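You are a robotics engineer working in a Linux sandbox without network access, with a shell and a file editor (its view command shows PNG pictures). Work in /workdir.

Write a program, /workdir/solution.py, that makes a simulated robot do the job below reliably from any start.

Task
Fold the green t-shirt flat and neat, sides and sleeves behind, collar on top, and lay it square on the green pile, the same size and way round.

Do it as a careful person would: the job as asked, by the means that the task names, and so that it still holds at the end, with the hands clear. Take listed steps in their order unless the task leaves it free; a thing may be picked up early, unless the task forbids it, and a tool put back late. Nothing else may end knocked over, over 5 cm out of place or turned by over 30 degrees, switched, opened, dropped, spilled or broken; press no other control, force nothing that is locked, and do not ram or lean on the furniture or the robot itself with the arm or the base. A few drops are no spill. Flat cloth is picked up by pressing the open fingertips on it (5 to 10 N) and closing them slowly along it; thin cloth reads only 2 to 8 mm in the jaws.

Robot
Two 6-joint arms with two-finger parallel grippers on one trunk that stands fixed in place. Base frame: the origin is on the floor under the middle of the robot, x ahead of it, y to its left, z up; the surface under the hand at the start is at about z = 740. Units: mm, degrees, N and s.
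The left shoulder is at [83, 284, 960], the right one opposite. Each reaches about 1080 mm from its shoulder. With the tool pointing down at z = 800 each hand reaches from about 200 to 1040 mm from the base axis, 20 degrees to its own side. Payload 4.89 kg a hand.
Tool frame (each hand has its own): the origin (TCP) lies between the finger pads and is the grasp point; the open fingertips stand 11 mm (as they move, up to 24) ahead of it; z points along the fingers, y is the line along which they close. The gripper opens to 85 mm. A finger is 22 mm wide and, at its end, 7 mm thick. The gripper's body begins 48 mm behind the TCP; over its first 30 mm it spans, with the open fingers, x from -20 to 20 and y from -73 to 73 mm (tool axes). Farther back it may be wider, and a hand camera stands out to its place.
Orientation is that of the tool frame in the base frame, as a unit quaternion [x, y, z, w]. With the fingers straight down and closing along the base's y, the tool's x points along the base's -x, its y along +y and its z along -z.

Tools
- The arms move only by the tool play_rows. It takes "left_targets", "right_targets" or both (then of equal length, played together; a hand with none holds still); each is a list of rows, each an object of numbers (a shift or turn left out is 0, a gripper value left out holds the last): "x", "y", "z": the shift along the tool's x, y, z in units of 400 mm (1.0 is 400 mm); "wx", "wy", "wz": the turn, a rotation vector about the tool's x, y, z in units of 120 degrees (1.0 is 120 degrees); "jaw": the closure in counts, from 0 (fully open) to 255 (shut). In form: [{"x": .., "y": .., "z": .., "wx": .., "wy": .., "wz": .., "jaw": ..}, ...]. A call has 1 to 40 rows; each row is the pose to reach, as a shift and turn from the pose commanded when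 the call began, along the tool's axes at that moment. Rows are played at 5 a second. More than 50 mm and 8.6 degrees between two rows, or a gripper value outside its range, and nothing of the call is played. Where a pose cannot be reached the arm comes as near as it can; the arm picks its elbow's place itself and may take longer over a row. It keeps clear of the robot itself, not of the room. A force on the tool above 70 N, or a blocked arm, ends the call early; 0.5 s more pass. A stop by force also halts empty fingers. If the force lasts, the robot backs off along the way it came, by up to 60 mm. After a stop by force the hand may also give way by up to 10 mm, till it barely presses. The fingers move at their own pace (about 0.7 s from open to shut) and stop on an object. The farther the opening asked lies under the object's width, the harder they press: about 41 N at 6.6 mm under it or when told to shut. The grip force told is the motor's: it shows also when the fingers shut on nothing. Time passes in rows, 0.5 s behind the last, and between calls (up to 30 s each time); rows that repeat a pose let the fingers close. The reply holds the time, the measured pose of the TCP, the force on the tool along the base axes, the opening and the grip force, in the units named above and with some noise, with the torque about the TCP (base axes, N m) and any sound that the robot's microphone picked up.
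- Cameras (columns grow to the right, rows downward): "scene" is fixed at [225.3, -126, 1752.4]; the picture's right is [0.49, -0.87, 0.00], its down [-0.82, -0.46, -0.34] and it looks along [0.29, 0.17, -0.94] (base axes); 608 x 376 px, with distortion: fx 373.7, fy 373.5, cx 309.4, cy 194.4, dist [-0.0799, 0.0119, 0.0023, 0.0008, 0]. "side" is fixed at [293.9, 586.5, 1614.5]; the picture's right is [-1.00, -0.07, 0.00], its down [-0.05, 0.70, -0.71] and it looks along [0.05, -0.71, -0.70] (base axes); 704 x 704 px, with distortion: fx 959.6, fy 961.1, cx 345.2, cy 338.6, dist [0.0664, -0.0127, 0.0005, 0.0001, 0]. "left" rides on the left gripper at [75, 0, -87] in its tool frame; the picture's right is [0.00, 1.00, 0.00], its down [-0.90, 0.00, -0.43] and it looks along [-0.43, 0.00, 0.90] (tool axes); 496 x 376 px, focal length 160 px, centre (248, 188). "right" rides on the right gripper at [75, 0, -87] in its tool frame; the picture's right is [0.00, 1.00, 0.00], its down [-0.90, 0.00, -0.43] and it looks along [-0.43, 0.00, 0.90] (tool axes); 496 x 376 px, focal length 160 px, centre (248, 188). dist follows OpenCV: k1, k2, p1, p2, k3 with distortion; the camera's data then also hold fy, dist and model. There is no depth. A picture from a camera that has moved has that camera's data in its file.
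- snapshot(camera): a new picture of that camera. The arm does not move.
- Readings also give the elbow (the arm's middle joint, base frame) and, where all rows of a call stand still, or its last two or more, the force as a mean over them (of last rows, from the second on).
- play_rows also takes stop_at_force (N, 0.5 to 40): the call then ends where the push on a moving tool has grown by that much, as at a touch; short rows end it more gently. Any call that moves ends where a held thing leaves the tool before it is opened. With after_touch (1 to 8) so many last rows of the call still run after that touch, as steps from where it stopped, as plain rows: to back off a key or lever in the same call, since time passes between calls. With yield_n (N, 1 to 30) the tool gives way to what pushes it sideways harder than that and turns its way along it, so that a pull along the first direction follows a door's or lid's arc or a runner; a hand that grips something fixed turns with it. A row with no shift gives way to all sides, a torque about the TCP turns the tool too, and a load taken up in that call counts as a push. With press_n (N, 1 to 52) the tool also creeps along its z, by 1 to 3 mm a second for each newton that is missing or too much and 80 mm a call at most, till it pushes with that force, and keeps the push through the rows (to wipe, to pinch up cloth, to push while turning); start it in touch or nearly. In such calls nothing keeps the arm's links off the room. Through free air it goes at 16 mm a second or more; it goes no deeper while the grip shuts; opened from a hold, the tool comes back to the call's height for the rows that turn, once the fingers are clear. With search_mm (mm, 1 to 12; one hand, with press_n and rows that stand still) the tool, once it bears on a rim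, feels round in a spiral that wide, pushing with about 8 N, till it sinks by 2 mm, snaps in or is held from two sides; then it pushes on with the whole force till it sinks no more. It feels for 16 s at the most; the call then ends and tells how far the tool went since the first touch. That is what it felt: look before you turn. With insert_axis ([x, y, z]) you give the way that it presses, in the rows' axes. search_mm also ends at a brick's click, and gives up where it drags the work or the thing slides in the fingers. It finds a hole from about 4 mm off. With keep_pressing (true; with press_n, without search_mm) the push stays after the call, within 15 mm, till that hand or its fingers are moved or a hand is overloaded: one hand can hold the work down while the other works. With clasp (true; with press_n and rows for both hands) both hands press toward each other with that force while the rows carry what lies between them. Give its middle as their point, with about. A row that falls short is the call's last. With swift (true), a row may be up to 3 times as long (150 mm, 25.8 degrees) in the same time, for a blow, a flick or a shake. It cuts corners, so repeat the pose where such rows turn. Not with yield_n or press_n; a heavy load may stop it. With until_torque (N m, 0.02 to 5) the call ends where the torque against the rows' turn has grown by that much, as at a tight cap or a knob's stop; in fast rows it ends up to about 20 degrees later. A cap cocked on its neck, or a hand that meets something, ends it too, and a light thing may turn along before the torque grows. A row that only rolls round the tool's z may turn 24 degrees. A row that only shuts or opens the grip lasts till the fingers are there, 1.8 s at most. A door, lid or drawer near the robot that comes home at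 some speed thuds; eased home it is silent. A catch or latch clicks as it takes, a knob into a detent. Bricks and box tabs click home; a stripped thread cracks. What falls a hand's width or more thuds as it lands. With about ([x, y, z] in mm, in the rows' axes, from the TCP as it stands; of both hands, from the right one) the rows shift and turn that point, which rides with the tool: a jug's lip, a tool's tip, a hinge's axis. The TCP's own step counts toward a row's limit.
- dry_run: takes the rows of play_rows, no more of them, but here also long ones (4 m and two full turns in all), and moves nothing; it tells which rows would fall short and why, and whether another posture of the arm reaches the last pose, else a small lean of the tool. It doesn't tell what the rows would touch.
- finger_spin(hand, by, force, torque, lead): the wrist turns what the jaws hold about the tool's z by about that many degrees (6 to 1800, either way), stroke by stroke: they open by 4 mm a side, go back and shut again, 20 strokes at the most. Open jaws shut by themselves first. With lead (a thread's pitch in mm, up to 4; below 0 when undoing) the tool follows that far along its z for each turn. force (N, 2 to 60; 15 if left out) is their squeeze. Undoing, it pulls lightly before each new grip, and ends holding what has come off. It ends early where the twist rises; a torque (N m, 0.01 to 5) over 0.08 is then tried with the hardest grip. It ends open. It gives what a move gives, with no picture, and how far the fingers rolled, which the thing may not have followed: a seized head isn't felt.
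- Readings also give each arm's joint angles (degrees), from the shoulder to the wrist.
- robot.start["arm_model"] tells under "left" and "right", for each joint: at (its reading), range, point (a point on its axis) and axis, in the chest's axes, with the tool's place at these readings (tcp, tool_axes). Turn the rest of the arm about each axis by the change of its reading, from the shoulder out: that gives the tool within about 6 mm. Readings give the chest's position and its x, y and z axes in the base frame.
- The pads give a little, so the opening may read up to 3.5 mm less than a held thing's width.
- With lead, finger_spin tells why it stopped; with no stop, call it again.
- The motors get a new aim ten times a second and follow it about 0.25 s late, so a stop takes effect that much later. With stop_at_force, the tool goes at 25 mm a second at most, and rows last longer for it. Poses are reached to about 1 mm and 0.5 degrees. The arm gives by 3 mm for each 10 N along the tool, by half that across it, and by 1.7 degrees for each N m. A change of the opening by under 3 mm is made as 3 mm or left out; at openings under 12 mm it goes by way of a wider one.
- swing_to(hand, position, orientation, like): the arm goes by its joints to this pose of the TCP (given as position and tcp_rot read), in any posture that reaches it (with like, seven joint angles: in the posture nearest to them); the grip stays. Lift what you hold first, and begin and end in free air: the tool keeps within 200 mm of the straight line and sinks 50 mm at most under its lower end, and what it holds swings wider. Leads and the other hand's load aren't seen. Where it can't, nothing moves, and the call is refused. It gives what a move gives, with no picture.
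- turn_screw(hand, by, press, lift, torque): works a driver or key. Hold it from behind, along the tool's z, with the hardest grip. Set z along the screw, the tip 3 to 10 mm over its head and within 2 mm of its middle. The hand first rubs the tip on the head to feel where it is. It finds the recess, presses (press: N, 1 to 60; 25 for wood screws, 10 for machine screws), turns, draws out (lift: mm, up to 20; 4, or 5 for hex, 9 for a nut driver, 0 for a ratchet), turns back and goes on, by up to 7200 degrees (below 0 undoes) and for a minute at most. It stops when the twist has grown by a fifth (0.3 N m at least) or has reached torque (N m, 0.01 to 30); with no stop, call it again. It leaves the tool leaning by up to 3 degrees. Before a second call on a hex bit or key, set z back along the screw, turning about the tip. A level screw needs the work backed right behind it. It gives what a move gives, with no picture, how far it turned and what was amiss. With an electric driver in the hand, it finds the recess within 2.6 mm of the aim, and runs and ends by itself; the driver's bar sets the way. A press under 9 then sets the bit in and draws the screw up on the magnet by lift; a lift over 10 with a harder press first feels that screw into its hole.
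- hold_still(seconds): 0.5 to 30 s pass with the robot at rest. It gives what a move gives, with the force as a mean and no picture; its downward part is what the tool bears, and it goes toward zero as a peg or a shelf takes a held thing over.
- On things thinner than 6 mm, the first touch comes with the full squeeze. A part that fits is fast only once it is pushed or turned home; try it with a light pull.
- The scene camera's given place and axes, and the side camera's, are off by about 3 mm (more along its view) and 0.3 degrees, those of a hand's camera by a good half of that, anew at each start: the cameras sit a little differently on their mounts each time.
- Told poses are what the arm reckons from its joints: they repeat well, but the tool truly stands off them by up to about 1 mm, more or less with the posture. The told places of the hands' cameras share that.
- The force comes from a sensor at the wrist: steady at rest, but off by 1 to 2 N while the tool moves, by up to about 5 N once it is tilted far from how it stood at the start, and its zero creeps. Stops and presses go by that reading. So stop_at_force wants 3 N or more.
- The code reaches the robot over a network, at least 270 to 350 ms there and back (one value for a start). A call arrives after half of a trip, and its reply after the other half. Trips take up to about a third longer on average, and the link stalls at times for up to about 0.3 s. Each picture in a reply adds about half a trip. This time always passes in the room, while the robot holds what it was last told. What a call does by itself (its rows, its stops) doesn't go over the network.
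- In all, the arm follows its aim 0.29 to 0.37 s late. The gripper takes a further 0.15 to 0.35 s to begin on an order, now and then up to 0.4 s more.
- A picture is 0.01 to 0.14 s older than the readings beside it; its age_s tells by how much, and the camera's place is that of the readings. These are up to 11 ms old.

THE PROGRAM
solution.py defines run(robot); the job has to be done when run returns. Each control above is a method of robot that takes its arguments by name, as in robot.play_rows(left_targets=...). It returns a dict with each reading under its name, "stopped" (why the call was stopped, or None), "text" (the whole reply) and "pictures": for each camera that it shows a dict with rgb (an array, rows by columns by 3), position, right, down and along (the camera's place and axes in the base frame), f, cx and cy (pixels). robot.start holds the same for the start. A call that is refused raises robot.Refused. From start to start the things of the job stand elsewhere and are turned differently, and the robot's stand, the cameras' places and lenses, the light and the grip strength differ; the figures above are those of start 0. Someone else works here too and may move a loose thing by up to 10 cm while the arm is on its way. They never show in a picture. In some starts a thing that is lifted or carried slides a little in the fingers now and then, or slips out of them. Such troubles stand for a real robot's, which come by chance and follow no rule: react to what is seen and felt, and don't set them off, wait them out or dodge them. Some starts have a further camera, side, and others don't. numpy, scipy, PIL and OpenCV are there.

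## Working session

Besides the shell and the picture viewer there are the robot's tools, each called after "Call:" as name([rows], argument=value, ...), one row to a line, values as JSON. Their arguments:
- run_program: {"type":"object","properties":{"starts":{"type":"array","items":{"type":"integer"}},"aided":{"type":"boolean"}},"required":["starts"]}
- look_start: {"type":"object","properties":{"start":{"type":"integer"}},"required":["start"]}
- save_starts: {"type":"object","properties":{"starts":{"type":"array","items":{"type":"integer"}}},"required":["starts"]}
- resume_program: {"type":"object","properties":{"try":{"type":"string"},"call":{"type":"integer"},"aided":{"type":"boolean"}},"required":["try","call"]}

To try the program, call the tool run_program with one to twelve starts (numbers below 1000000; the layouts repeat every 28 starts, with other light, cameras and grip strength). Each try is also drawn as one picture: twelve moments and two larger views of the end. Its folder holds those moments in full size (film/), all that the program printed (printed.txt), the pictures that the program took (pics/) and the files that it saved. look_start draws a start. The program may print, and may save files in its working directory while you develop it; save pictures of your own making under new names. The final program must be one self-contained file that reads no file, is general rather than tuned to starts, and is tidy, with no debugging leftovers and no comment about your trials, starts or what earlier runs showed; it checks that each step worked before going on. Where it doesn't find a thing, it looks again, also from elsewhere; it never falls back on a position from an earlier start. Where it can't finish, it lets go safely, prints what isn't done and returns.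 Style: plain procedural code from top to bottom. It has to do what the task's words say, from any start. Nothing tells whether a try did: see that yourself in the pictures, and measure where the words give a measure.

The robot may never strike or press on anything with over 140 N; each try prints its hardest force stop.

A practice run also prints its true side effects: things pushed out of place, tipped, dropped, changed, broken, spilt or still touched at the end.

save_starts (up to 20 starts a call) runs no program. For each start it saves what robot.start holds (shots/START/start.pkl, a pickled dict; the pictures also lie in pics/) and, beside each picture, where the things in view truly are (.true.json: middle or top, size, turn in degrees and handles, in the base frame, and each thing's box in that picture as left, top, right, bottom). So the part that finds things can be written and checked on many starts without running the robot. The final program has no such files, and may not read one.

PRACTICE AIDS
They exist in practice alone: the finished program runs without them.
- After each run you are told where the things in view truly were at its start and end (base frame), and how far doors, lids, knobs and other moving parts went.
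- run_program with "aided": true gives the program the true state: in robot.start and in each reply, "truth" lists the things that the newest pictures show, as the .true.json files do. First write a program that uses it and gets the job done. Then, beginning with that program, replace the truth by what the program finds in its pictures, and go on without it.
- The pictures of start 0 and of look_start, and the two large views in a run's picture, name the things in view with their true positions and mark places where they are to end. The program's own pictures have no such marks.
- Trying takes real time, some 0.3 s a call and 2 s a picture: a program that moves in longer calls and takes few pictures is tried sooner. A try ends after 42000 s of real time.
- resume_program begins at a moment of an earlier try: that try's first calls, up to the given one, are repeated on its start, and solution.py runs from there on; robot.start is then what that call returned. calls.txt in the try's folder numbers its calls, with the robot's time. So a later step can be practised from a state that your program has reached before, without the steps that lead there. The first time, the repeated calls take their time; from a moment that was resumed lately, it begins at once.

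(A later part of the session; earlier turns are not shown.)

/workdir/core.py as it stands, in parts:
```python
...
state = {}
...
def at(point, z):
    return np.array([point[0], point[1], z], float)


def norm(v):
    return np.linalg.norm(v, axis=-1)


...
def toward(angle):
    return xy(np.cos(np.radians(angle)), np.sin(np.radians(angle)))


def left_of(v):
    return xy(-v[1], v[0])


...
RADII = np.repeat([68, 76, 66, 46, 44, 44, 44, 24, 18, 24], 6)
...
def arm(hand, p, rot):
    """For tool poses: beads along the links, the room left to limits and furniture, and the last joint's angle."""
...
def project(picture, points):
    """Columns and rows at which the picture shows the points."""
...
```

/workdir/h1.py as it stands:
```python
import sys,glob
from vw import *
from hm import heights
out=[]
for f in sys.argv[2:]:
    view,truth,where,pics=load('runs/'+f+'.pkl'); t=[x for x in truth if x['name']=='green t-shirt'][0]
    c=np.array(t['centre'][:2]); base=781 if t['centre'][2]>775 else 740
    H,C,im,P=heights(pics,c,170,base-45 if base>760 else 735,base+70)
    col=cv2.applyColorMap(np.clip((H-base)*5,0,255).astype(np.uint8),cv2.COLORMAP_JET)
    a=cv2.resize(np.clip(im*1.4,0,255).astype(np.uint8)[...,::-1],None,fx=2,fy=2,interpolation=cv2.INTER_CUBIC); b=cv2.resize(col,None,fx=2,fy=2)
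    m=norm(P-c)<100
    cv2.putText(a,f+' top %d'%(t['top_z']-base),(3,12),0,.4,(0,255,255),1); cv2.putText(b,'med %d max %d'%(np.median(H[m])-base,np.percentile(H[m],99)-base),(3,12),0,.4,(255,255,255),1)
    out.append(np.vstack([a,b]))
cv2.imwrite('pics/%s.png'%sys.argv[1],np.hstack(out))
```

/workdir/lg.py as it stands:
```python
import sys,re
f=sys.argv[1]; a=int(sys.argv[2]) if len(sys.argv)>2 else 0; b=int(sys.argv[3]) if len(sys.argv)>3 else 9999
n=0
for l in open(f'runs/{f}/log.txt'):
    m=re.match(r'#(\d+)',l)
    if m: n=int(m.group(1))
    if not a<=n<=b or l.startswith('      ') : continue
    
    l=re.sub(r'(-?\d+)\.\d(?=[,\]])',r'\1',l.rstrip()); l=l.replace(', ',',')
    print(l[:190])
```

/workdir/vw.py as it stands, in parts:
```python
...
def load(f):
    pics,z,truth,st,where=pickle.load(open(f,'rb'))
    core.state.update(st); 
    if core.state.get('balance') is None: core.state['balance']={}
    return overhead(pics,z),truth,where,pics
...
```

View /workdir/pics/m1.png

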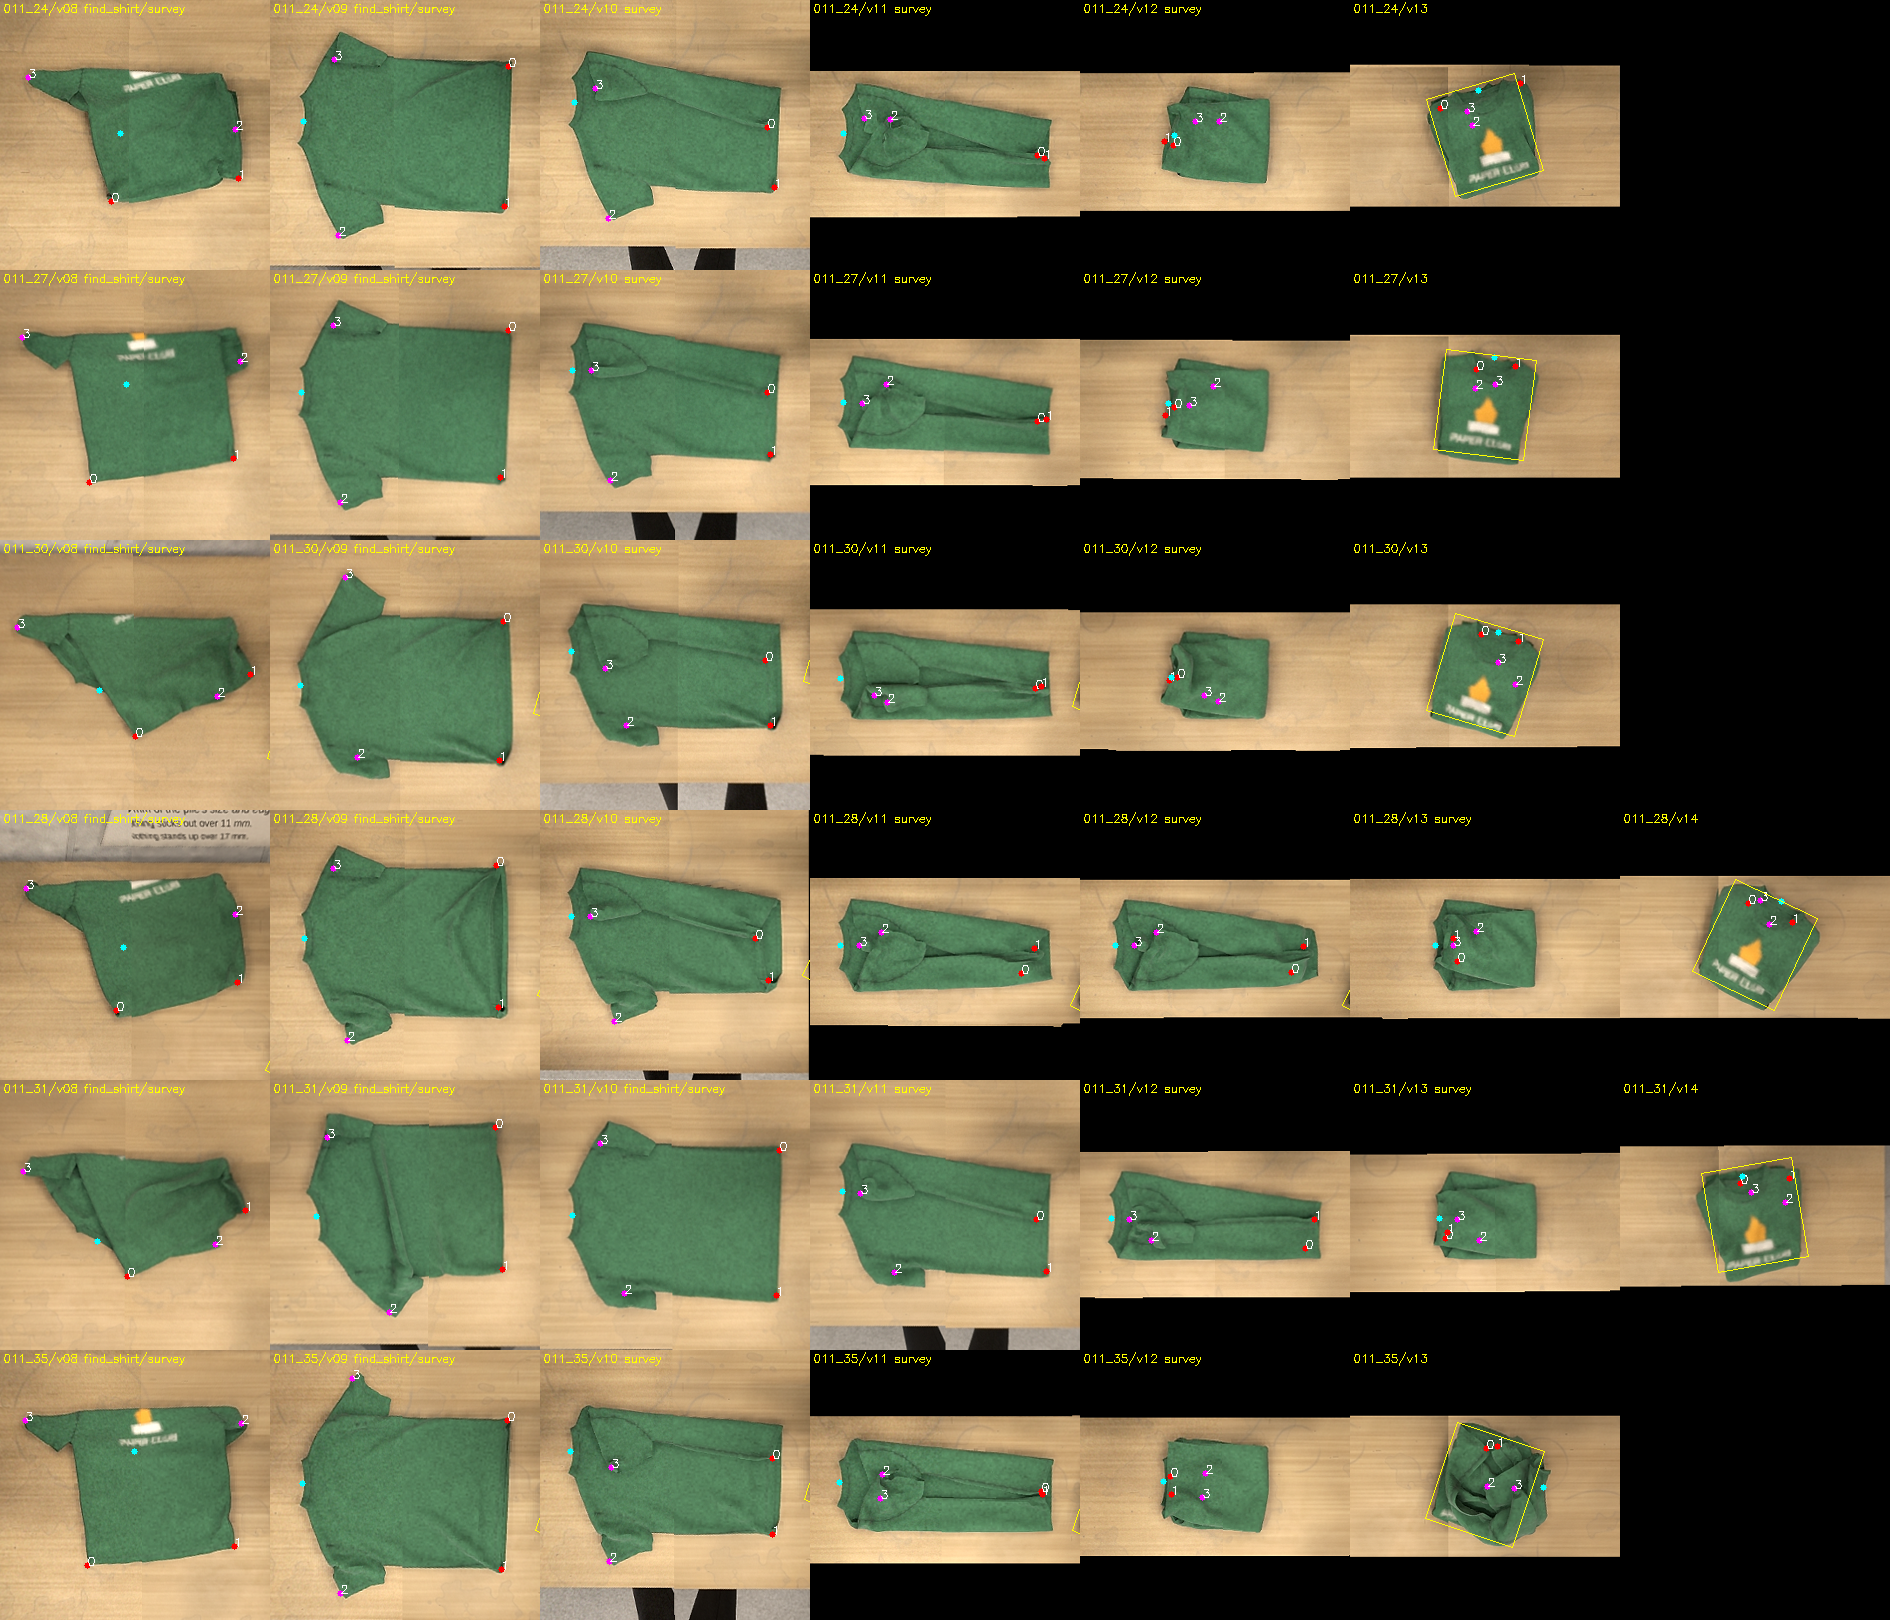

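View /workdir/pics/m2.png

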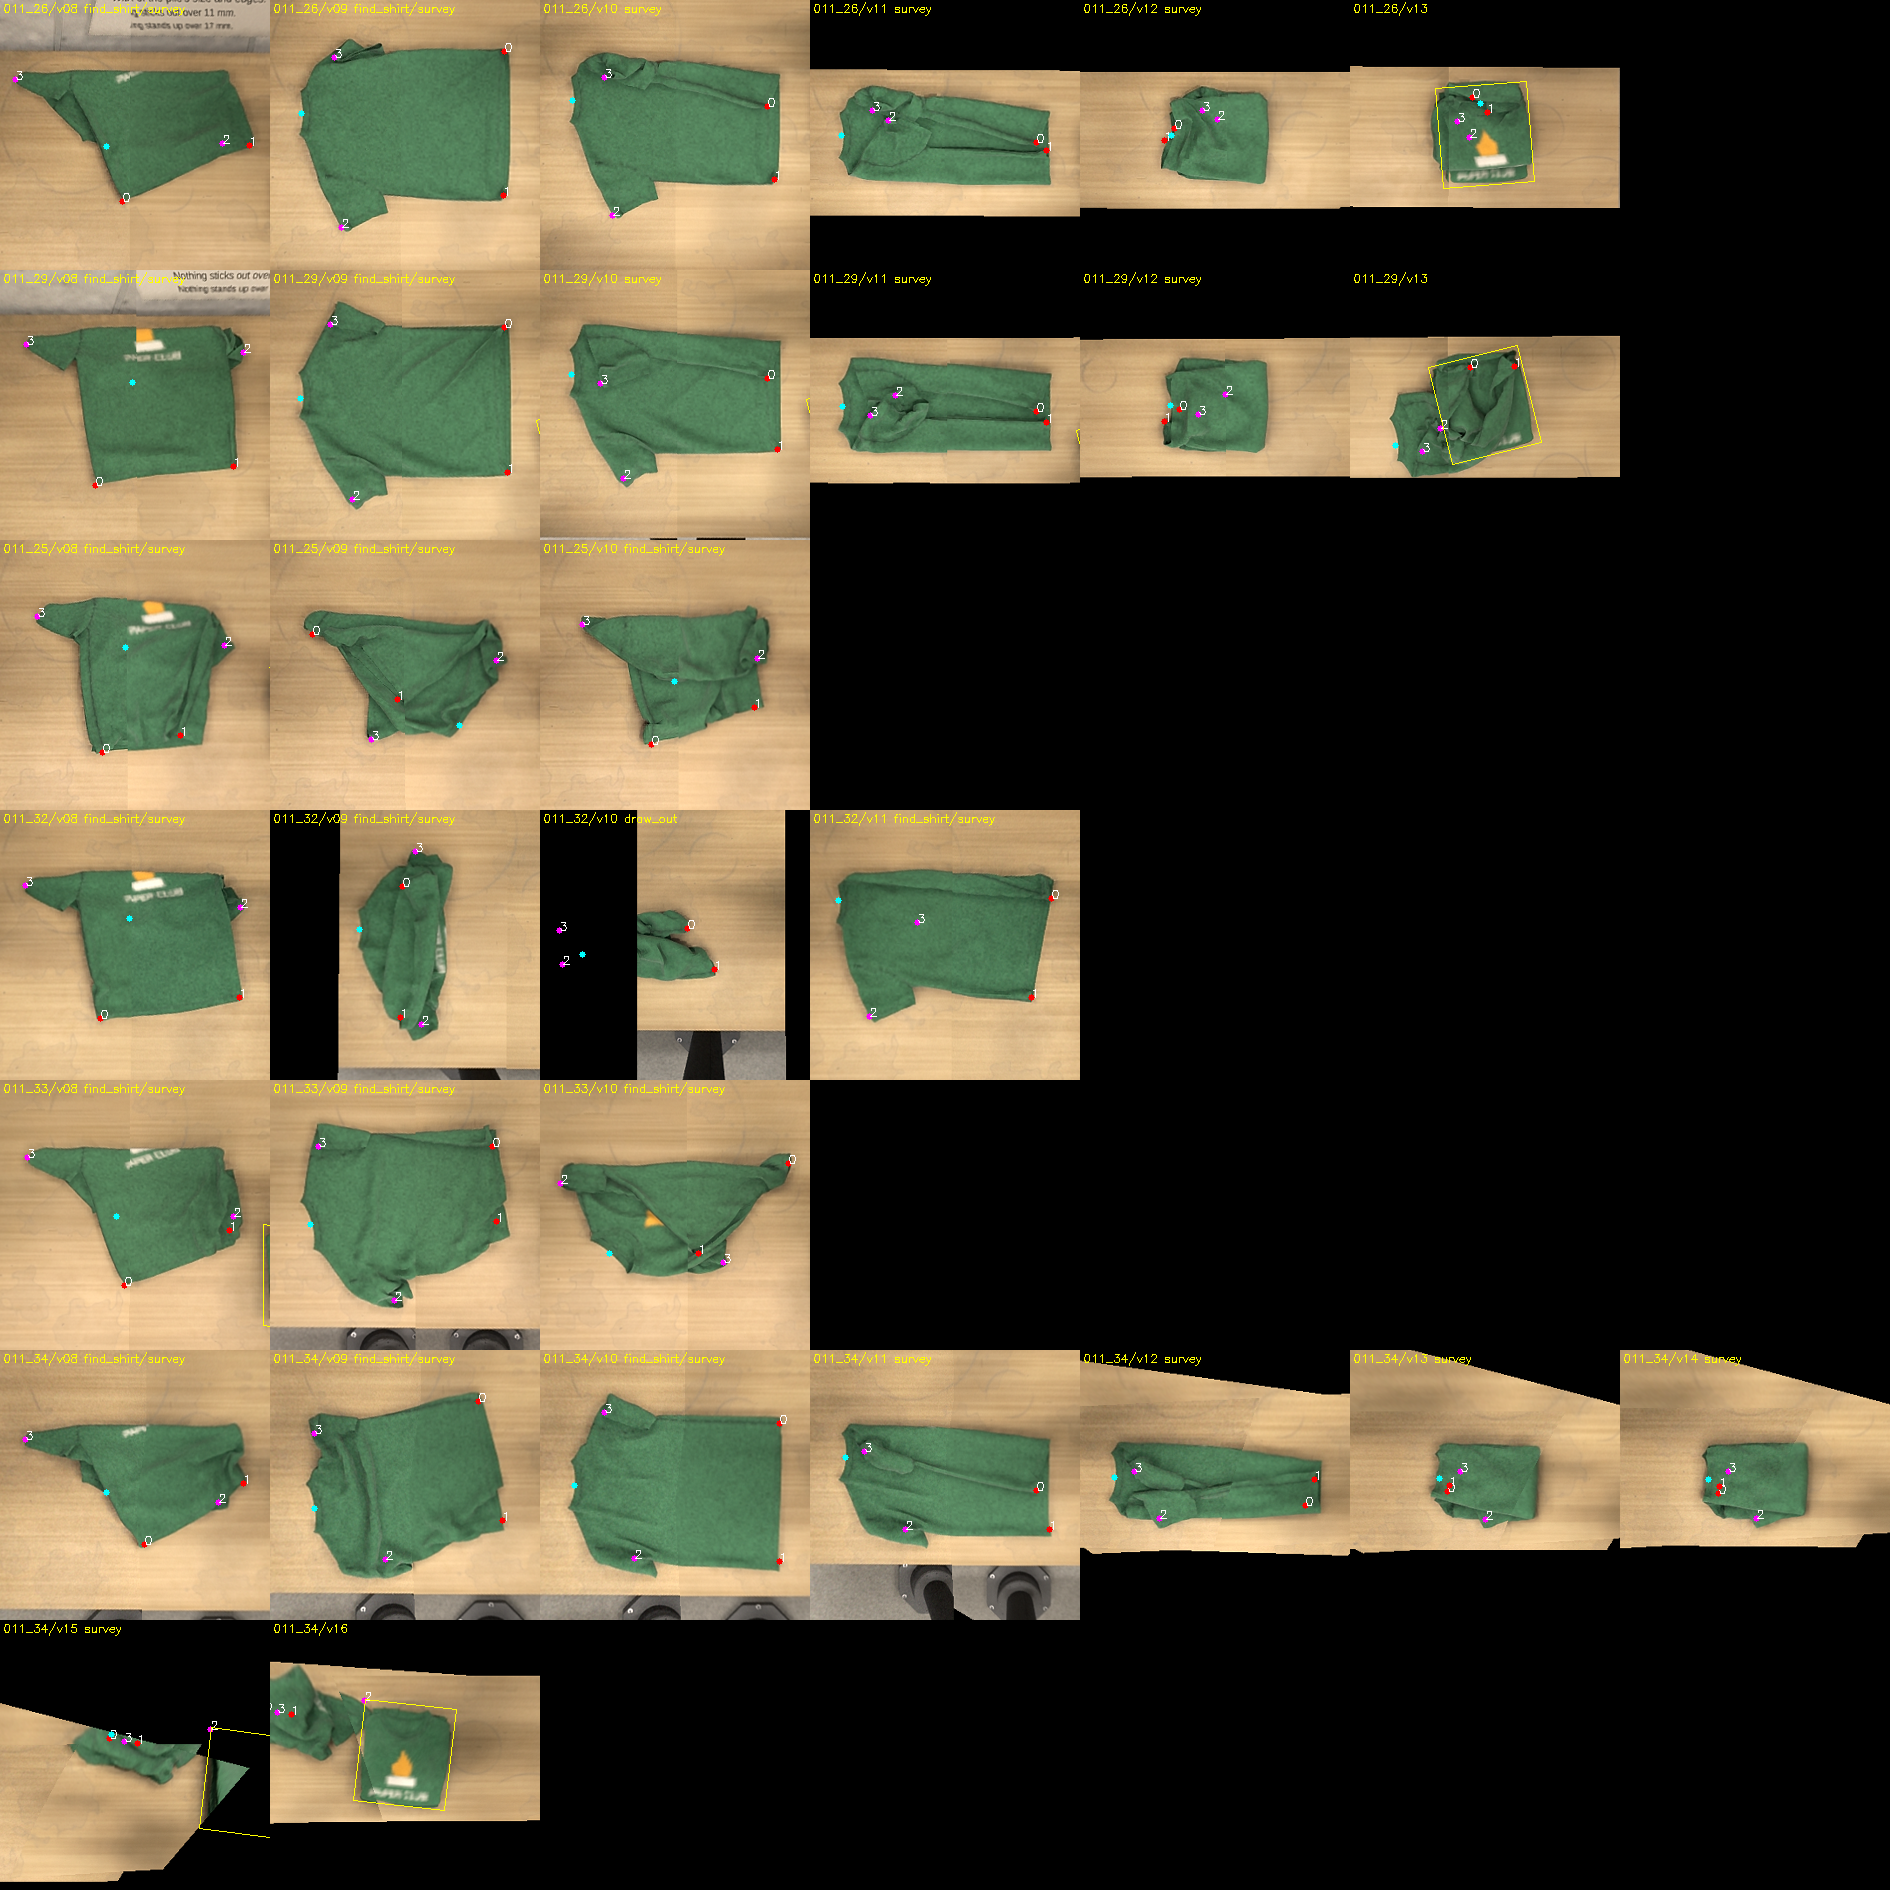

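```bash
cd /workdir; python3 h1.py h1 011_start24/v13 011_start27/v13 011_start30/v13 011_start28/v14 011_start31/v14; cat > fin.py <<'E'
import sys,glob,pickle,numpy as np
from core import *
for d in sys.argv[1:]:
    f=sorted(glob.glob(f'runs/{d}/v*.pkl'))[-1]; t=pickle.load(open(f,'rb'))[2]
    s=[x for x in t if x['name']=='green t-shirt']; p=[x for x in t if x['name'].startswith('folded')]
    if not s or not p: print(d,'-'); continue
    s=s[0]; p=max(p,key=lambda x:x['centre'][2]); a=toward(p['yaw']+90); M=np.array([a,left_of(a)]); c=np.array(p['centre'][:2])
    L=lambda q:tuple(int(round(v)) for v in M@(np.array(q[:2])-c))
    print(d,'mid',L(s['centre']),'corners',sorted(L(q) for q in s['corners']),'hem',[L(q) for q in s['own_corners'][:2]],'neck',L(s['neck']),int(s['neck'][2]-781),'top',int(s['top_z']-781),'open',s['lies_open'])
E
python3 fin.py 011_start{24,27,30,28,31} 008_start{14,18,22}; for k in 24 25 26 27 28 29 30 31 32 33 34 35; do echo "== $k"; grep -B1 '^    !' runs/011_start$k/log.txt | grep -v 'as much as was asked' | grep -B1 '^    !' | sed 's/F\[[^]]*\]//g' | cut -c1-260; done
```

```text
011_start24 mid (-12, -2) corners [(-121, -92), (-114, 96), (97, -114), (97, 102)] hem [(86, 75), (89, -117)] neck (100, -21) 2 top 36 open 0.28
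011_start27 mid (-15, 1) corners [(-124, -83), (-124, 94), (81, -118), (102, 102)] hem [(74, 25), (91, -65)] neck (106, -13) 2 top 37 open 0.27
011_start30 mid (-20, -1) corners [(-129, -80), (-122, 98), (74, -103), (81, 113)] hem [(85, 30), (93, -56)] neck (101, -6) 8 top 38 open 0.27
011_start28 mid (-8, 1) corners [(-124, -78), (-109, 93), (80, -123), (97, 127)] hem [(80, 49), (80, -61)] neck (115, -20) 2 top 36 open 0.3
011_start31 mid (-23, -2) corners [(-135, 84), (-125, -77), (71, 121), (77, -118)] hem [(75, 15), (65, -98)] neck (89, 8) 4 top 39 open 0.26
008_start14 mid (-4, -5) corners [(-107, -107), (-103, 101), (83, -139), (97, 106)] hem [(88, 67), (83, -139)] neck (129, -15) -8 top 44 open 0.32
008_start18 mid (-2, -4) corners [(-110, -107), (-106, 109), (93, -130), (119, 102)] hem [(92, 104), (63, -122)] neck (124, -11) -2 top 33 open 0.32
008_start22 mid (1, -4) corners [(-103, 103), (-102, -102), (106, 103), (117, -113)] hem [(99, 25), (101, -109)] neck (121, -12) -1 top 38 open 0.3
== 24
== 25
== 26
#39 [2120s] lay_by_hem/hang_and_lay/carry t=89.5 l [721.7, 343.1, 1209.4]  o3.2 r [391.3, 316.9, 1202.1]  o2.4 gap 22
    ! ['left hand out of reach, approached as far as the arm can: row 3 (row 3: the arm would meet the other arm; short by 13.0 mm and 1.0 degrees)'] [[-0.001, 1.0, 0.002, 0.005], [-0.001, 0.922, 0.38, -0.08]]
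== 27
== 28
== 29
#39 [2294s] lay_by_hem/hang_and_lay/carry t=93.8 l [715.0, 410.9, 1218.3]  o2.3 r [397.1, 310.4, 1202.7]  o2.7 gap 30
    ! ['left hand out of reach, approached as far as the arm can: row 3 (row 3: the arm would meet the other arm; short by 28.0 mm and 2.0 degrees)'] [[-0.105, 0.994, 0.002, 0.017], [-0.101, 0.969, 0.226, -0.02]]
== 30
== 31
== 32
#39 [2171s] lay_by_hem/hang_and_lay/carry t=92.3 l [804.4, 266.5, 1149.8]  o2.6 r [469.7, 267.4, 1158.0]  o1.6 gap 17
    ! ['right hand out of reach, approached as far as the arm can: row 8 (row 8: the arm would meet the other arm; short by 10.0 mm and 5.0 degrees)'] [[-0.003, 1.0, 0.0, 0.003], [-0.218, 0.962, 0.16, 0.03]]
#40 [2213s] lay_by_hem/hang_and_lay/carry t=93.7 l [804.0, 262.0, 1147.2]  o2.6 r [469.7, 267.5, 1158.2]  o1.6 gap 17
    ! ['right hand out of reach, approached as far as the arm can: row 1 (row 1: the arm would meet the other arm; short by 7.0 mm and 3.0 degrees)'] [[-0.001, 1.0, 0.0, 0.003], [-0.218, 0.962, 0.161, 0.03]]
== 33
== 34
#47 [2409s] lay_by_hem/hang_and_lay t=107.5 l [1036.3, 134.8, 962.8]  o3.2 r [705.4, 67.8, 963.2]  o2.0 gap 80
    ! ['left hand out of reach, approached as far as the arm can: row 4 (row 4: joint 3 at its end (1 is at the shoulder); short by 7.0 mm and 0.0 degrees)'] [[0.039, 0.965, -0.033, 0.256], [-0.087, 0.994, 0.022, 0.058]]
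--
#76 [3935s] fold_hem/fold/carry t=179.4 l [888.0, 400.9, 862.2]  o2.8 r [779.0, 390.0, 866.9]  o2.0 gap 63
    ! ['right hand out of reach, approached as far as the arm can: row 17 (row 17: joint 3 at its end (1 is at the shoulder); short by 6.0 mm and 1.0 degrees)'] [[0.98, 0.199, 0.001, -0.001], [0.026, 0.86, 0.347, 0.372]]
#77 [3982s] fold_hem/fold/carry t=180.7 l [888.1, 402.5, 855.8]  o2.8 r [778.4, 389.6, 862.1]  o2.0 gap 64
    ! ['right hand out of reach, approached as far as the arm can: row 1 (row 1: joint 3 at its end (1 is at the shoulder); short by 4.0 mm and 0.0 degrees)'] [[0.98, 0.199, 0.0, -0.002], [0.026, 0.861, 0.346, 0.372]]
--
#96 [4859s] put_on_pile/carry t=222.9 l [994.1, -127.5, 1055.7]  o3.6 r [986.9, -283.5, 1060.5]  o4.3 gap 107
    ! ['left hand out of reach, approached as far as the arm can: row 27 (row 27: joint 3 at its end (1 is at the shoulder); short by 20.0 mm and 4.0 degrees)'] [[0.638, 0.476, 0.299, 0.526], [-0.607, 0.766, -0.13, 0.167]]
#97 [4881s] put_on_pile/carry t=224.1 l [994.2, -128.5, 1054.7]  o3.6 r [989.1, -289.0, 1060.9]  o4.3 gap 111
    ! ['left hand out of reach, approached as far as the arm can: row 1 (row 1: joint 3 at its end (1 is at the shoulder); short by 7.0 mm and 1.0 degrees)'] [[0.636, 0.478, 0.297, 0.528], [-0.611, 0.761, -0.138, 0.17]]
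#99 [4933s] put_on_pile/set_down t=226.5 l [992.3, 53.9, 1054.1]  o3.6 r [986.7, -133.2, 1061.1]  o4.3 gap 139
    ! ['right hand out of reach, approached as far as the arm can: row 5 (row 5: joint 3 at its end (1 is at the shoulder); short by 44.0 mm and 0.0 degrees)'] [[0.639, 0.474, 0.291, 0.531], [-0.615, 0.757, -0.133, 0.177]]
--
#105 [5044s] put_on_pile/pinch/travel t=248.9 l [889.8, -36.6, 936.9]  o50.0 r [923.9, -81.4, 905.0]  o50.4 gap -23
    ! ['left hand out of reach, approached as far as the arm can: row 16 (row 16: the arm would meet the other arm; short by 71.0 mm and 4.0 degrees)'] [[0.158, 0.933, -0.087, 0.312], [-0.008, 0.994, 0.042, 0.104]]
#106 [5062s] put_on_pile/pinch/travel t=257.2 l [879.1, -29.8, 917.8]  o48.0 r [864.4, -117.1, 939.2]  o46.8 gap -14
    ! ['left hand out of reach, approached as far as the arm can: row 36 (row 36: the arm would meet the other arm; short by 11.0 mm and 1.0 degrees)', 'right hand out of reach, approached as far as the arm can: row 36 (row 36: the arm would meet the other arm
#107 [5085s] put_on_pile/pinch/travel t=265.5 l [892.0, -22.6, 934.3]  o50.4 r [872.4, -129.6, 928.7]  o50.4 gap -7
    ! ['left hand out of reach, approached as far as the arm can: row 36 (row 36: the arm would meet the other arm; short by 22.0 mm and 1.0 degrees)', 'right hand out of reach, approached as far as the arm can: row 36 (row 36: the arm would meet the other arm
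#109 [5090s] put_on_pile/set_down/let_go t=267.6 l [893.5, -17.8, 932.5]  o32.3 r [872.3, -133.1, 927.3]  o32.3 gap -6
    ! ['stops so far: 1, the hardest at 95 N'] [[0.124, 0.943, -0.064, 0.302], [0.016, 0.996, 0.017, 0.087]]
#110 [5095s] look_at_pile/travel t=270.8 l [468.4, 468.5, 1082.1]  o32.3 r [871.7, -102.0, 1047.4]  o32.3 gap 386
    ! ['stops so far: 1, the hardest at 95 N'] [[-0.004, 1.0, 0.002, 0.0], [-0.002, 0.984, 0.042, 0.17]]
#112 [5100s] look_at_pile/travel t=273.3 l [470.3, 470.2, 1079.4]  o32.3 r [907.4, -251.8, 1050.0]  o32.3 gap 414
    ! ['stops so far: 1, the hardest at 95 N'] [[-0.003, 1.0, 0.002, 0.0], [-0.002, 0.994, 0.004, 0.107]]
== 35
```

View /workdir/pics/h1.png

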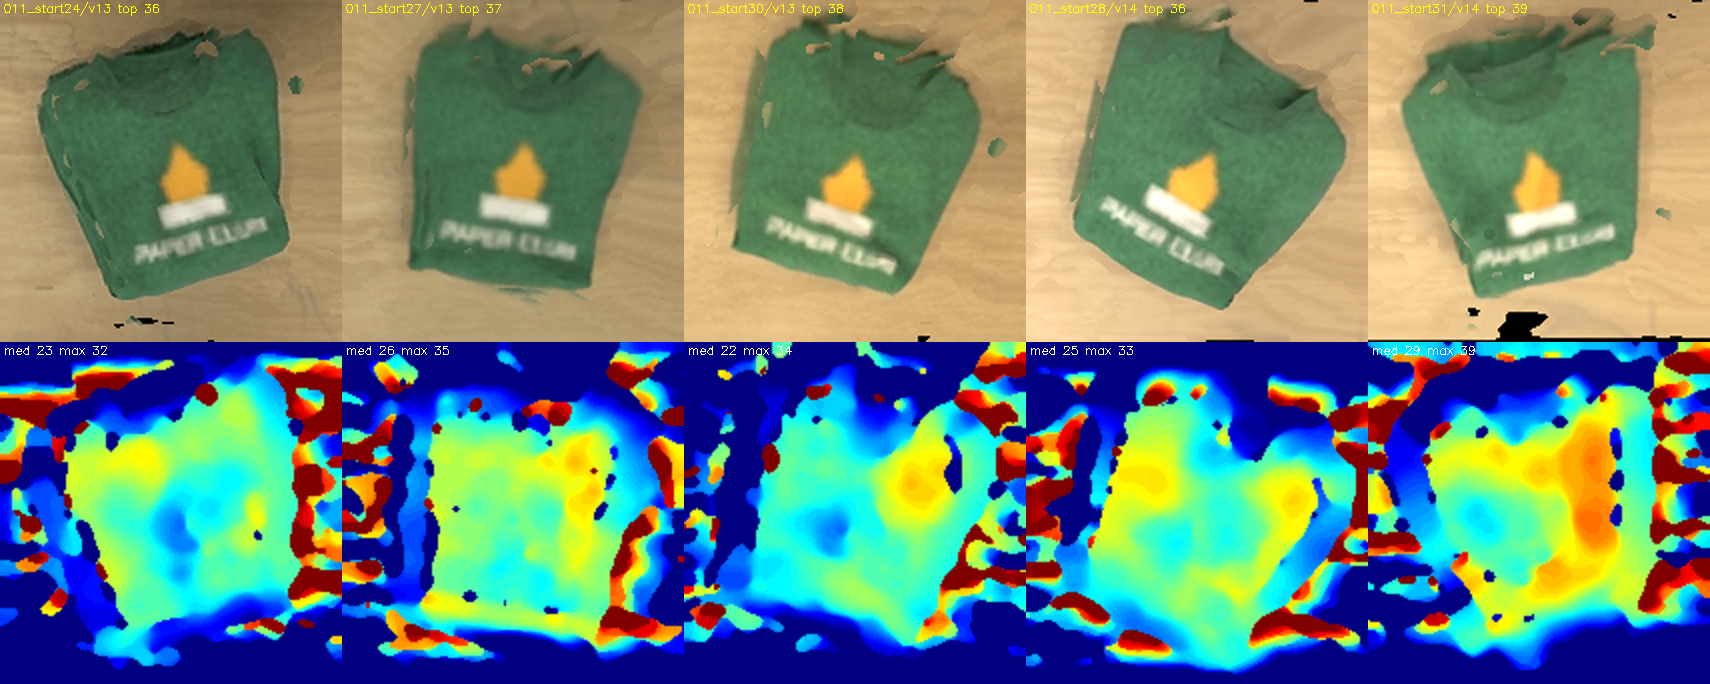

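```bash
cd /workdir; for k in 24 27 30; do ls runs/011_start$k/pics/*scene.png | tail -2; done; python3 lg.py 011_start24 68 80; python3 - <<'E'
import cv2,glob,json,numpy as np
from core import *
out=[]
for k in (24,27,30,28,31):
    f=sorted(glob.glob(f'runs/011_start{k}/pics/*scene.png'))[-1]; im=cv2.imread(f); c=json.load(open(f[:-3]+'json'))
    import pickle; st=pickle.load(open(sorted(glob.glob(f'runs/011_start{k}/v*.pkl'))[-1],'rb'))[3]; p=st['pile']
    u,v=project(c,at(p['centre']+p['ahead']*110,900)); u,v=int(u),int(v)
    im=cv2.copyMakeBorder(im,100,100,100,100,0)[v+100-80:v+100+80,u+100-80:u+100+80]
    out.append(cv2.resize(im,None,fx=2.3,fy=2.3,interpolation=cv2.INTER_CUBIC))
cv2.imwrite('pics/m1.png',np.hstack(out))
E
```

```text
runs/011_start24/pics/000_scene.png
runs/011_start24/pics/100_scene.png
runs/011_start27/pics/000_scene.png
runs/011_start27/pics/100_scene.png
runs/011_start30/pics/000_scene.png
runs/011_start30/pics/100_scene.png
#68 [3950s] survey/travel t=168.4 l [741,238,994] F[-0,-0,-1] o32.0 r [740,20,994] F[0,0,-0] o31.6 gap 80
    view v12 after call 70 survey truth [[659,255,750],[666,276,746],[714,149,762],[714,204,747]] neck [682,252,742] open 0.26 top 778.0
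packet {'centre': array([679.46,152.19]),'ahead': array([0.11,0.99]),'length': 235.68321734897523,'width': 203.55503392800185}
    plan room 18
#71 [3970s] put_on_pile/pinch/travel t=176.1 l [750,36,823] F[-0,-0,-0] o50.0 r [580,43,824] F[0,0,-0] o49.6 gap 36
#73 [4000s] put_on_pile/pinch t=178.8 l [750,36,769] F[-0,-1,2] o50.0 r [579,42,770] F[0,0,1] o50.0 gap 36
#74 [4174s] put_on_pile/pinch t=181.6 l [750,58,771] F[-1,-4,9] o4.4 r [583,66,770] F[-0,-2,9] o5.2 gap 34
#75 [4467s] put_on_pile/carry t=188.1 l [628,-320,1059] F[-0,-1,-0] o3.2 r [680,-481,1058] F[0,1,0] o4.4 gap 99
#77 [4638s] put_on_pile/carry t=192.5 l [412,-390,822] F[1,-0,2] o3.2 r [458,-549,822] F[1,1,2] o4.8 gap 32
#78 [4697s] put_on_pile/let_go t=194.3 l [411,-390,821] F[-0,-0,-0] o32.4 r [458,-549,822] F[0,1,0] o32.8 gap 32
#79 [4733s] look_at_pile/travel t=198.5 l [469,469,1079] F[-0,-1,-0] o32.4 r [610,-274,1039] F[-0,-0,-0] o32.8 gap 388
```

View /workdir/pics/m1.png

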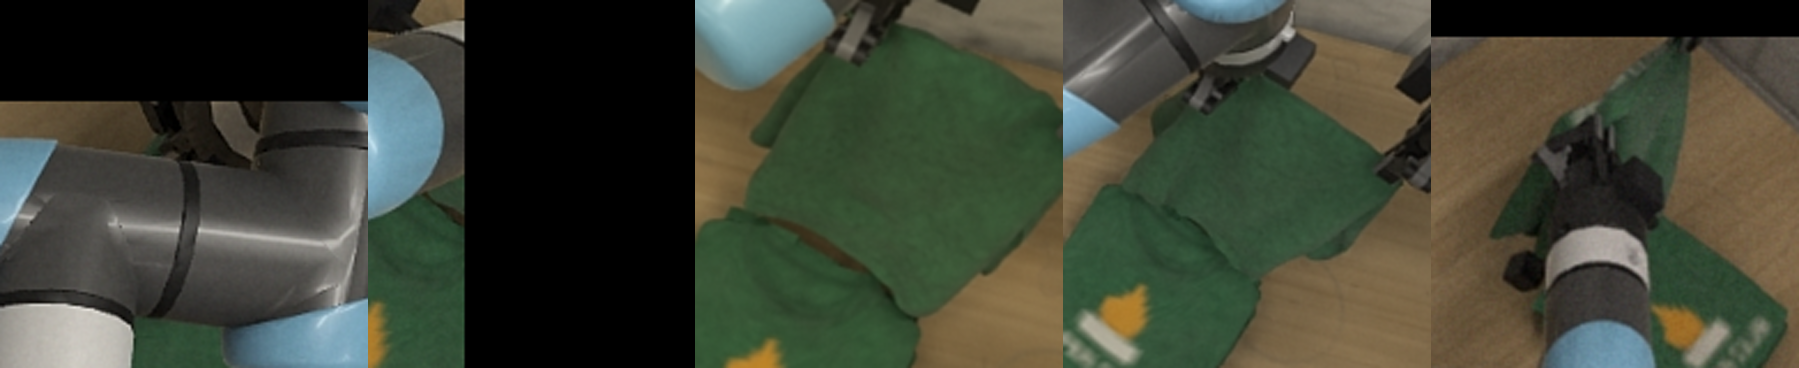

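View /workdir/runs/011_start27/film.png

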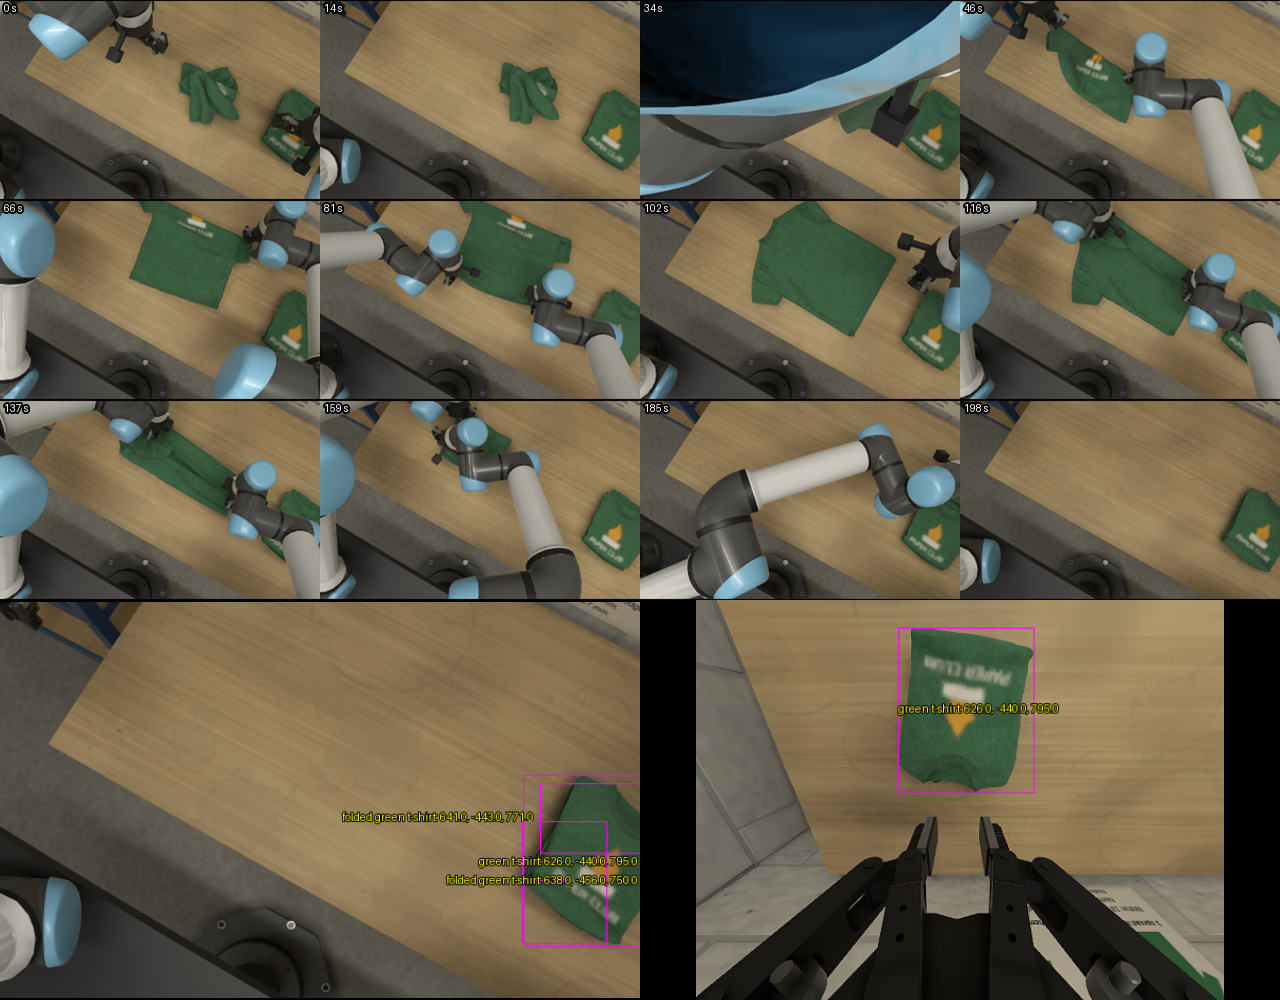

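```bash
cd /workdir; python3 - <<'E'
import numpy as np,core
from core import *
np.set_printoptions(linewidth=200,precision=0,suppress=True)
state['table']=dict(near=100,far=1400,left=950,right=-1050)
names='base upper elbow fore w1 w2 body bar fing cam'.split()
for L,R,ql,qr in [([721.7, 343.1, 1209.4],[391.3, 316.9, 1202.1],[-0.001, 1.0, 0.002, 0.005], [-0.001, 0.922, 0.38, -0.08]),
 ([715.0, 410.9, 1218.3],[397.1, 310.4, 1202.7],[-0.105, 0.994, 0.002, 0.017], [-0.101, 0.969, 0.226, -0.02]),
 ([804.4, 266.5, 1149.8],[469.7, 267.4, 1158.0],[-0.003, 1.0, 0.0, 0.003], [-0.218, 0.962, 0.16, 0.03]),
 ([879.1, -29.8, 917.8],[864.4, -117.1, 939.2],[0.124, 0.943, -0.064, 0.302], [0.016, 0.996, 0.017, 0.087])]:
    a=arm('left',np.array(L),Rotation.from_quat(ql))[0][0]; b=arm('right',np.array(R),Rotation.from_quat(qr))[0][0]
    d=(norm(a[:,None]-b[None])-RADII[:,None]-RADII).reshape(10,6,10,6).min((1,3))
    print([(names[i//10],names[i%10],int(d.flat[i])) for i in np.argsort(d.ravel())[:5]], a[12], a[23])
E
grep -A2 'plan room' runs/011_start32/log.txt | sed -n 9,12p | cut -c1-250; python3 lg.py 011_start32 36 42; python3 lg.py 011_start34 68 100 | grep -v '^#..[^c]*travel' | cut -c1-150; grep '^#39' -B1 -A1 runs/011_start32/calls.txt | head
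```

```text
[('upper', 'cam', 21), ('elbow', 'cam', 26), ('upper', 'body', 68), ('elbow', 'body', 73), ('upper', 'bar', 77)] [ 244.  285. 1349.] [ 608.  467. 1450.]
[('upper', 'cam', 30), ('elbow', 'cam', 33), ('upper', 'body', 64), ('elbow', 'body', 69), ('upper', 'bar', 77)] [ 240.  302. 1356.] [ 583.  522. 1457.]
[('upper', 'cam', 16), ('elbow', 'cam', 20), ('upper', 'body', 35), ('elbow', 'body', 42), ('upper', 'bar', 43)] [ 324.  263. 1290.] [ 706.  403. 1391.]
[('bar', 'bar', -9), ('body', 'bar', -4), ('bar', 'body', 8), ('bar', 'fing', 18), ('fing', 'bar', 22)] [ 328.  158. 1211.] [ 717.  172. 1055.]
    plan room 18 
      left [(42, 0, 114), (130, 0, 113), (25, 7, 47), (43, 13, -8), (20, 0, 0), (39, 0, 14), (25, 0, 23), (9, 6, 27), (15, 13, 28)] 
      right [(42, 0, 86), (130, 0, 87), (4, 0, 14), (27, 49, -56), (48, 21, -16), (130, 0, -38), (129, 0, -28), (65, 0, -19), (52, 0, -15)]
--
#36 [1792s] lay_by_hem/hang_and_lay/carry t=82.0 l [612,130,964] F[0,0,-0] o2.6 r [653,-174,963] F[0,0,-0] o1.6 gap 162
#37 [1864s] lay_by_hem/hang_and_lay t=84.2 l [609,149,963] F[0,-2,0] o2.6 r [656,-194,963] F[-0,2,0] o1.6 gap 202
    ! ["stopped in row 4 (right hand): the force on the tool changed by as much as was asked; the commanded pose now lies on the row's line,as far along as the tool got"] [[0.754,-0.657,-0.0
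#38 [2083s] lay_by_hem/hang_and_lay/carry t=89.6 l [796,394,1251] F[-1,0,0] o2.6 r [470,376,1248] F[2,1,1] o1.6 gap 30
#39 [2171s] lay_by_hem/hang_and_lay/carry t=92.3 l [804,266,1149] F[-1,0,0] o2.6 r [469,267,1158] F[2,1,0] o1.6 gap 17
    ! ['right hand out of reach,approached as far as the arm can: row 8 (row 8: the arm would meet the other arm; short by 10.0 mm and 5.0 degrees)'] [[-0.003,1,0,0.003],[-0.218,0.962,0.16,0
#40 [2213s] lay_by_hem/hang_and_lay/carry t=93.7 l [804,262,1147] F[-1,0,0] o2.6 r [469,267,1158] F[2,1,0] o1.6 gap 17
    ! ['right hand out of reach,approached as far as the arm can: row 1 (row 1: the arm would meet the other arm; short by 7.0 mm and 3.0 degrees)'] [[-0.001,1,0,0.003],[-0.218,0.962,0.161,0
#41 [2311s] lay_by_hem/hang_and_lay/set_down t=96.3 l [802,261,874] F[-1,0,0] o1.9 r [469,267,885] F[2,1,1] o1.6 gap 91
#42 [2410s] lay_by_hem/hang_and_lay/set_down/let_go t=98.4 l [802,261,874] F[0,0,0] o32.3 r [468,267,885] F[0,1,1] o32.6 gap 91
#68 [3583s] fold_side/fold/let_go t=159.0 l [792,386,779] F[0,0,0] o31.6 r [841,-0,778] F[0,0,0] o32.3 gap 245
    view v12 after call 71 survey truth [[774,4,750],[833,-17,755],[742,340,754],[851,397,752]] neck [837,443,742] open 0.42 top 778.0
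refit {'origin': array([811.96,-26.43]),'ahead': array([0.06,1.  ]),'length': 478.7758583305276,'width': 150.07211585930395}
    plan room -34
#72 [3647s] fold_hem/fold/pinch/travel t=169.5 l [854,-28,821] F[0,0,0] o45.6 r [754,-27,822] F[0,-0,1] o45.2 gap 31
#74 [3675s] fold_hem/fold/pinch t=171.9 l [859,-30,767] F[0,1,1] o46.1 r [755,-27,768] F[0,-0,1] o45.2 gap 34
#75 [3777s] fold_hem/fold/pinch t=174.7 l [860,-10,767] F[1,-1,5] o2.8 r [758,-7,767] F[0,-2,6] o2.0 gap 32
#76 [3935s] fold_hem/fold/carry t=179.4 l [888,400,862] F[0,0,1] o2.8 r [779,390,866] F[0,-1,1] o2.0 gap 63
    ! ['right hand out of reach,approached as far as the arm can: row 17 (row 17: joint 3 at its end (1 is at the shoulder); short by 6.0 mm and 1.0 d
#77 [3982s] fold_hem/fold/carry t=180.7 l [888,402,855] F[0,0,1] o2.8 r [778,389,862] F[0,-1,1] o2.0 gap 64
    ! ['right hand out of reach,approached as far as the arm can: row 1 (row 1: joint 3 at its end (1 is at the shoulder); short by 4.0 mm and 0.0 deg
#78 [4019s] fold_hem/fold/set_down t=181.9 l [888,402,856] F[0,0,0] o2.8 r [778,389,862] F[0,-1,1] o2.0 gap 63
#79 [4075s] fold_hem/fold/set_down/let_go t=183.7 l [888,402,856] F[0,0,0] o32.1 r [778,389,862] F[-0,-1,1] o32.1 gap 63
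    view v13 after call 82 survey truth [[806,418,760],[819,414,746],[742,333,754],[853,390,746]] neck [837,437,742] open 0.23 top 781.0
    plan room 19
#83 [4097s] fold_hem/fold/pinch/travel t=192.1 l [895,206,821] F[0,0,1] o46.1 r [747,221,823] F[0,-0,0] o46.1 gap 35
#85 [4144s] fold_hem/fold/pinch t=194.5 l [895,207,768] F[-1,0,5] o46.1 r [747,221,769] F[0,0,2] o46.1 gap 36
#86 [4314s] fold_hem/fold/pinch t=197.3 l [896,227,771] F[-0,-2,6] o6.4 r [749,241,770] F[0,-2,7] o5.6 gap 35
#87 [4441s] fold_hem/fold/carry t=199.8 l [893,184,792] F[0,0,-0] o6.4 r [746,189,794] F[0,0,-0] o4.8 gap 25
#88 [4501s] fold_hem/fold/let_go t=201.6 l [893,184,792] F[0,0,-0] o32.3 r [746,189,794] F[0,-0,-0] o32.1 gap 25
    view v14 after call 91 survey truth [[791,370,760],[807,367,747],[733,283,754],[842,346,747]] neck [823,393,741] open 0.23 top 780.0
packet {'centre': array([820.65,283.8 ]),'ahead': array([0.02,1.  ]),'length': 234.02728175162656,'width': 176.59924042539637}
    plan room -47
#92 [4532s] put_on_pile/pinch/travel t=211.2 l [896,168,824] F[0,-0,1] o50.0 r [744,175,825] F[0,-0,0] o50.0 gap 41
#94 [4563s] put_on_pile/pinch t=213.6 l [896,167,768] F[0,0,3] o50.4 r [745,175,770] F[0,-0,1] o50.0 gap 39
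#95 [4681s] put_on_pile/pinch t=216.4 l [893,190,771] F[1,-2,9] o4.3 r [750,198,768] F[0,-3,8] o6.0 gap 33
#96 [4859s] put_on_pile/carry t=222.9 l [994,-127,1055] F[2,0,0] o3.6 r [986,-283,1060] F[-0,2,0] o4.3 gap 107
    ! ['left hand out of reach,approached as far as the arm can: row 27 (row 27: joint 3 at its end (1 is at the shoulder); short by 20.0 mm and 4.0 d
#97 [4881s] put_on_pile/carry t=224.1 l [994,-128,1054] F[2,-1,-0] o3.6 r [989,-289,1060] F[-0,3,0] o4.3 gap 111
    ! ['left hand out of reach,approached as far as the arm can: row 1 (row 1: joint 3 at its end (1 is at the shoulder); short by 7.0 mm and 1.0 degr
#99 [4933s] put_on_pile/set_down t=226.5 l [992,53,1054] F[1,-17,-1] o3.6 r [986,-133,1061] F[0,19,1] o4.3 gap 139
    ! ['right hand out of reach,approached as far as the arm can: row 5 (row 5: joint 3 at its end (1 is at the shoulder); short by 44.0 mm and 0.0 de
#100 [4994s] put_on_pile/set_down/let_go t=229.9 l [991,47,1053] F[1,1,0] o32.3 r [985,-126,1060] F[-0,-0,0] o32.3 gap 129
```

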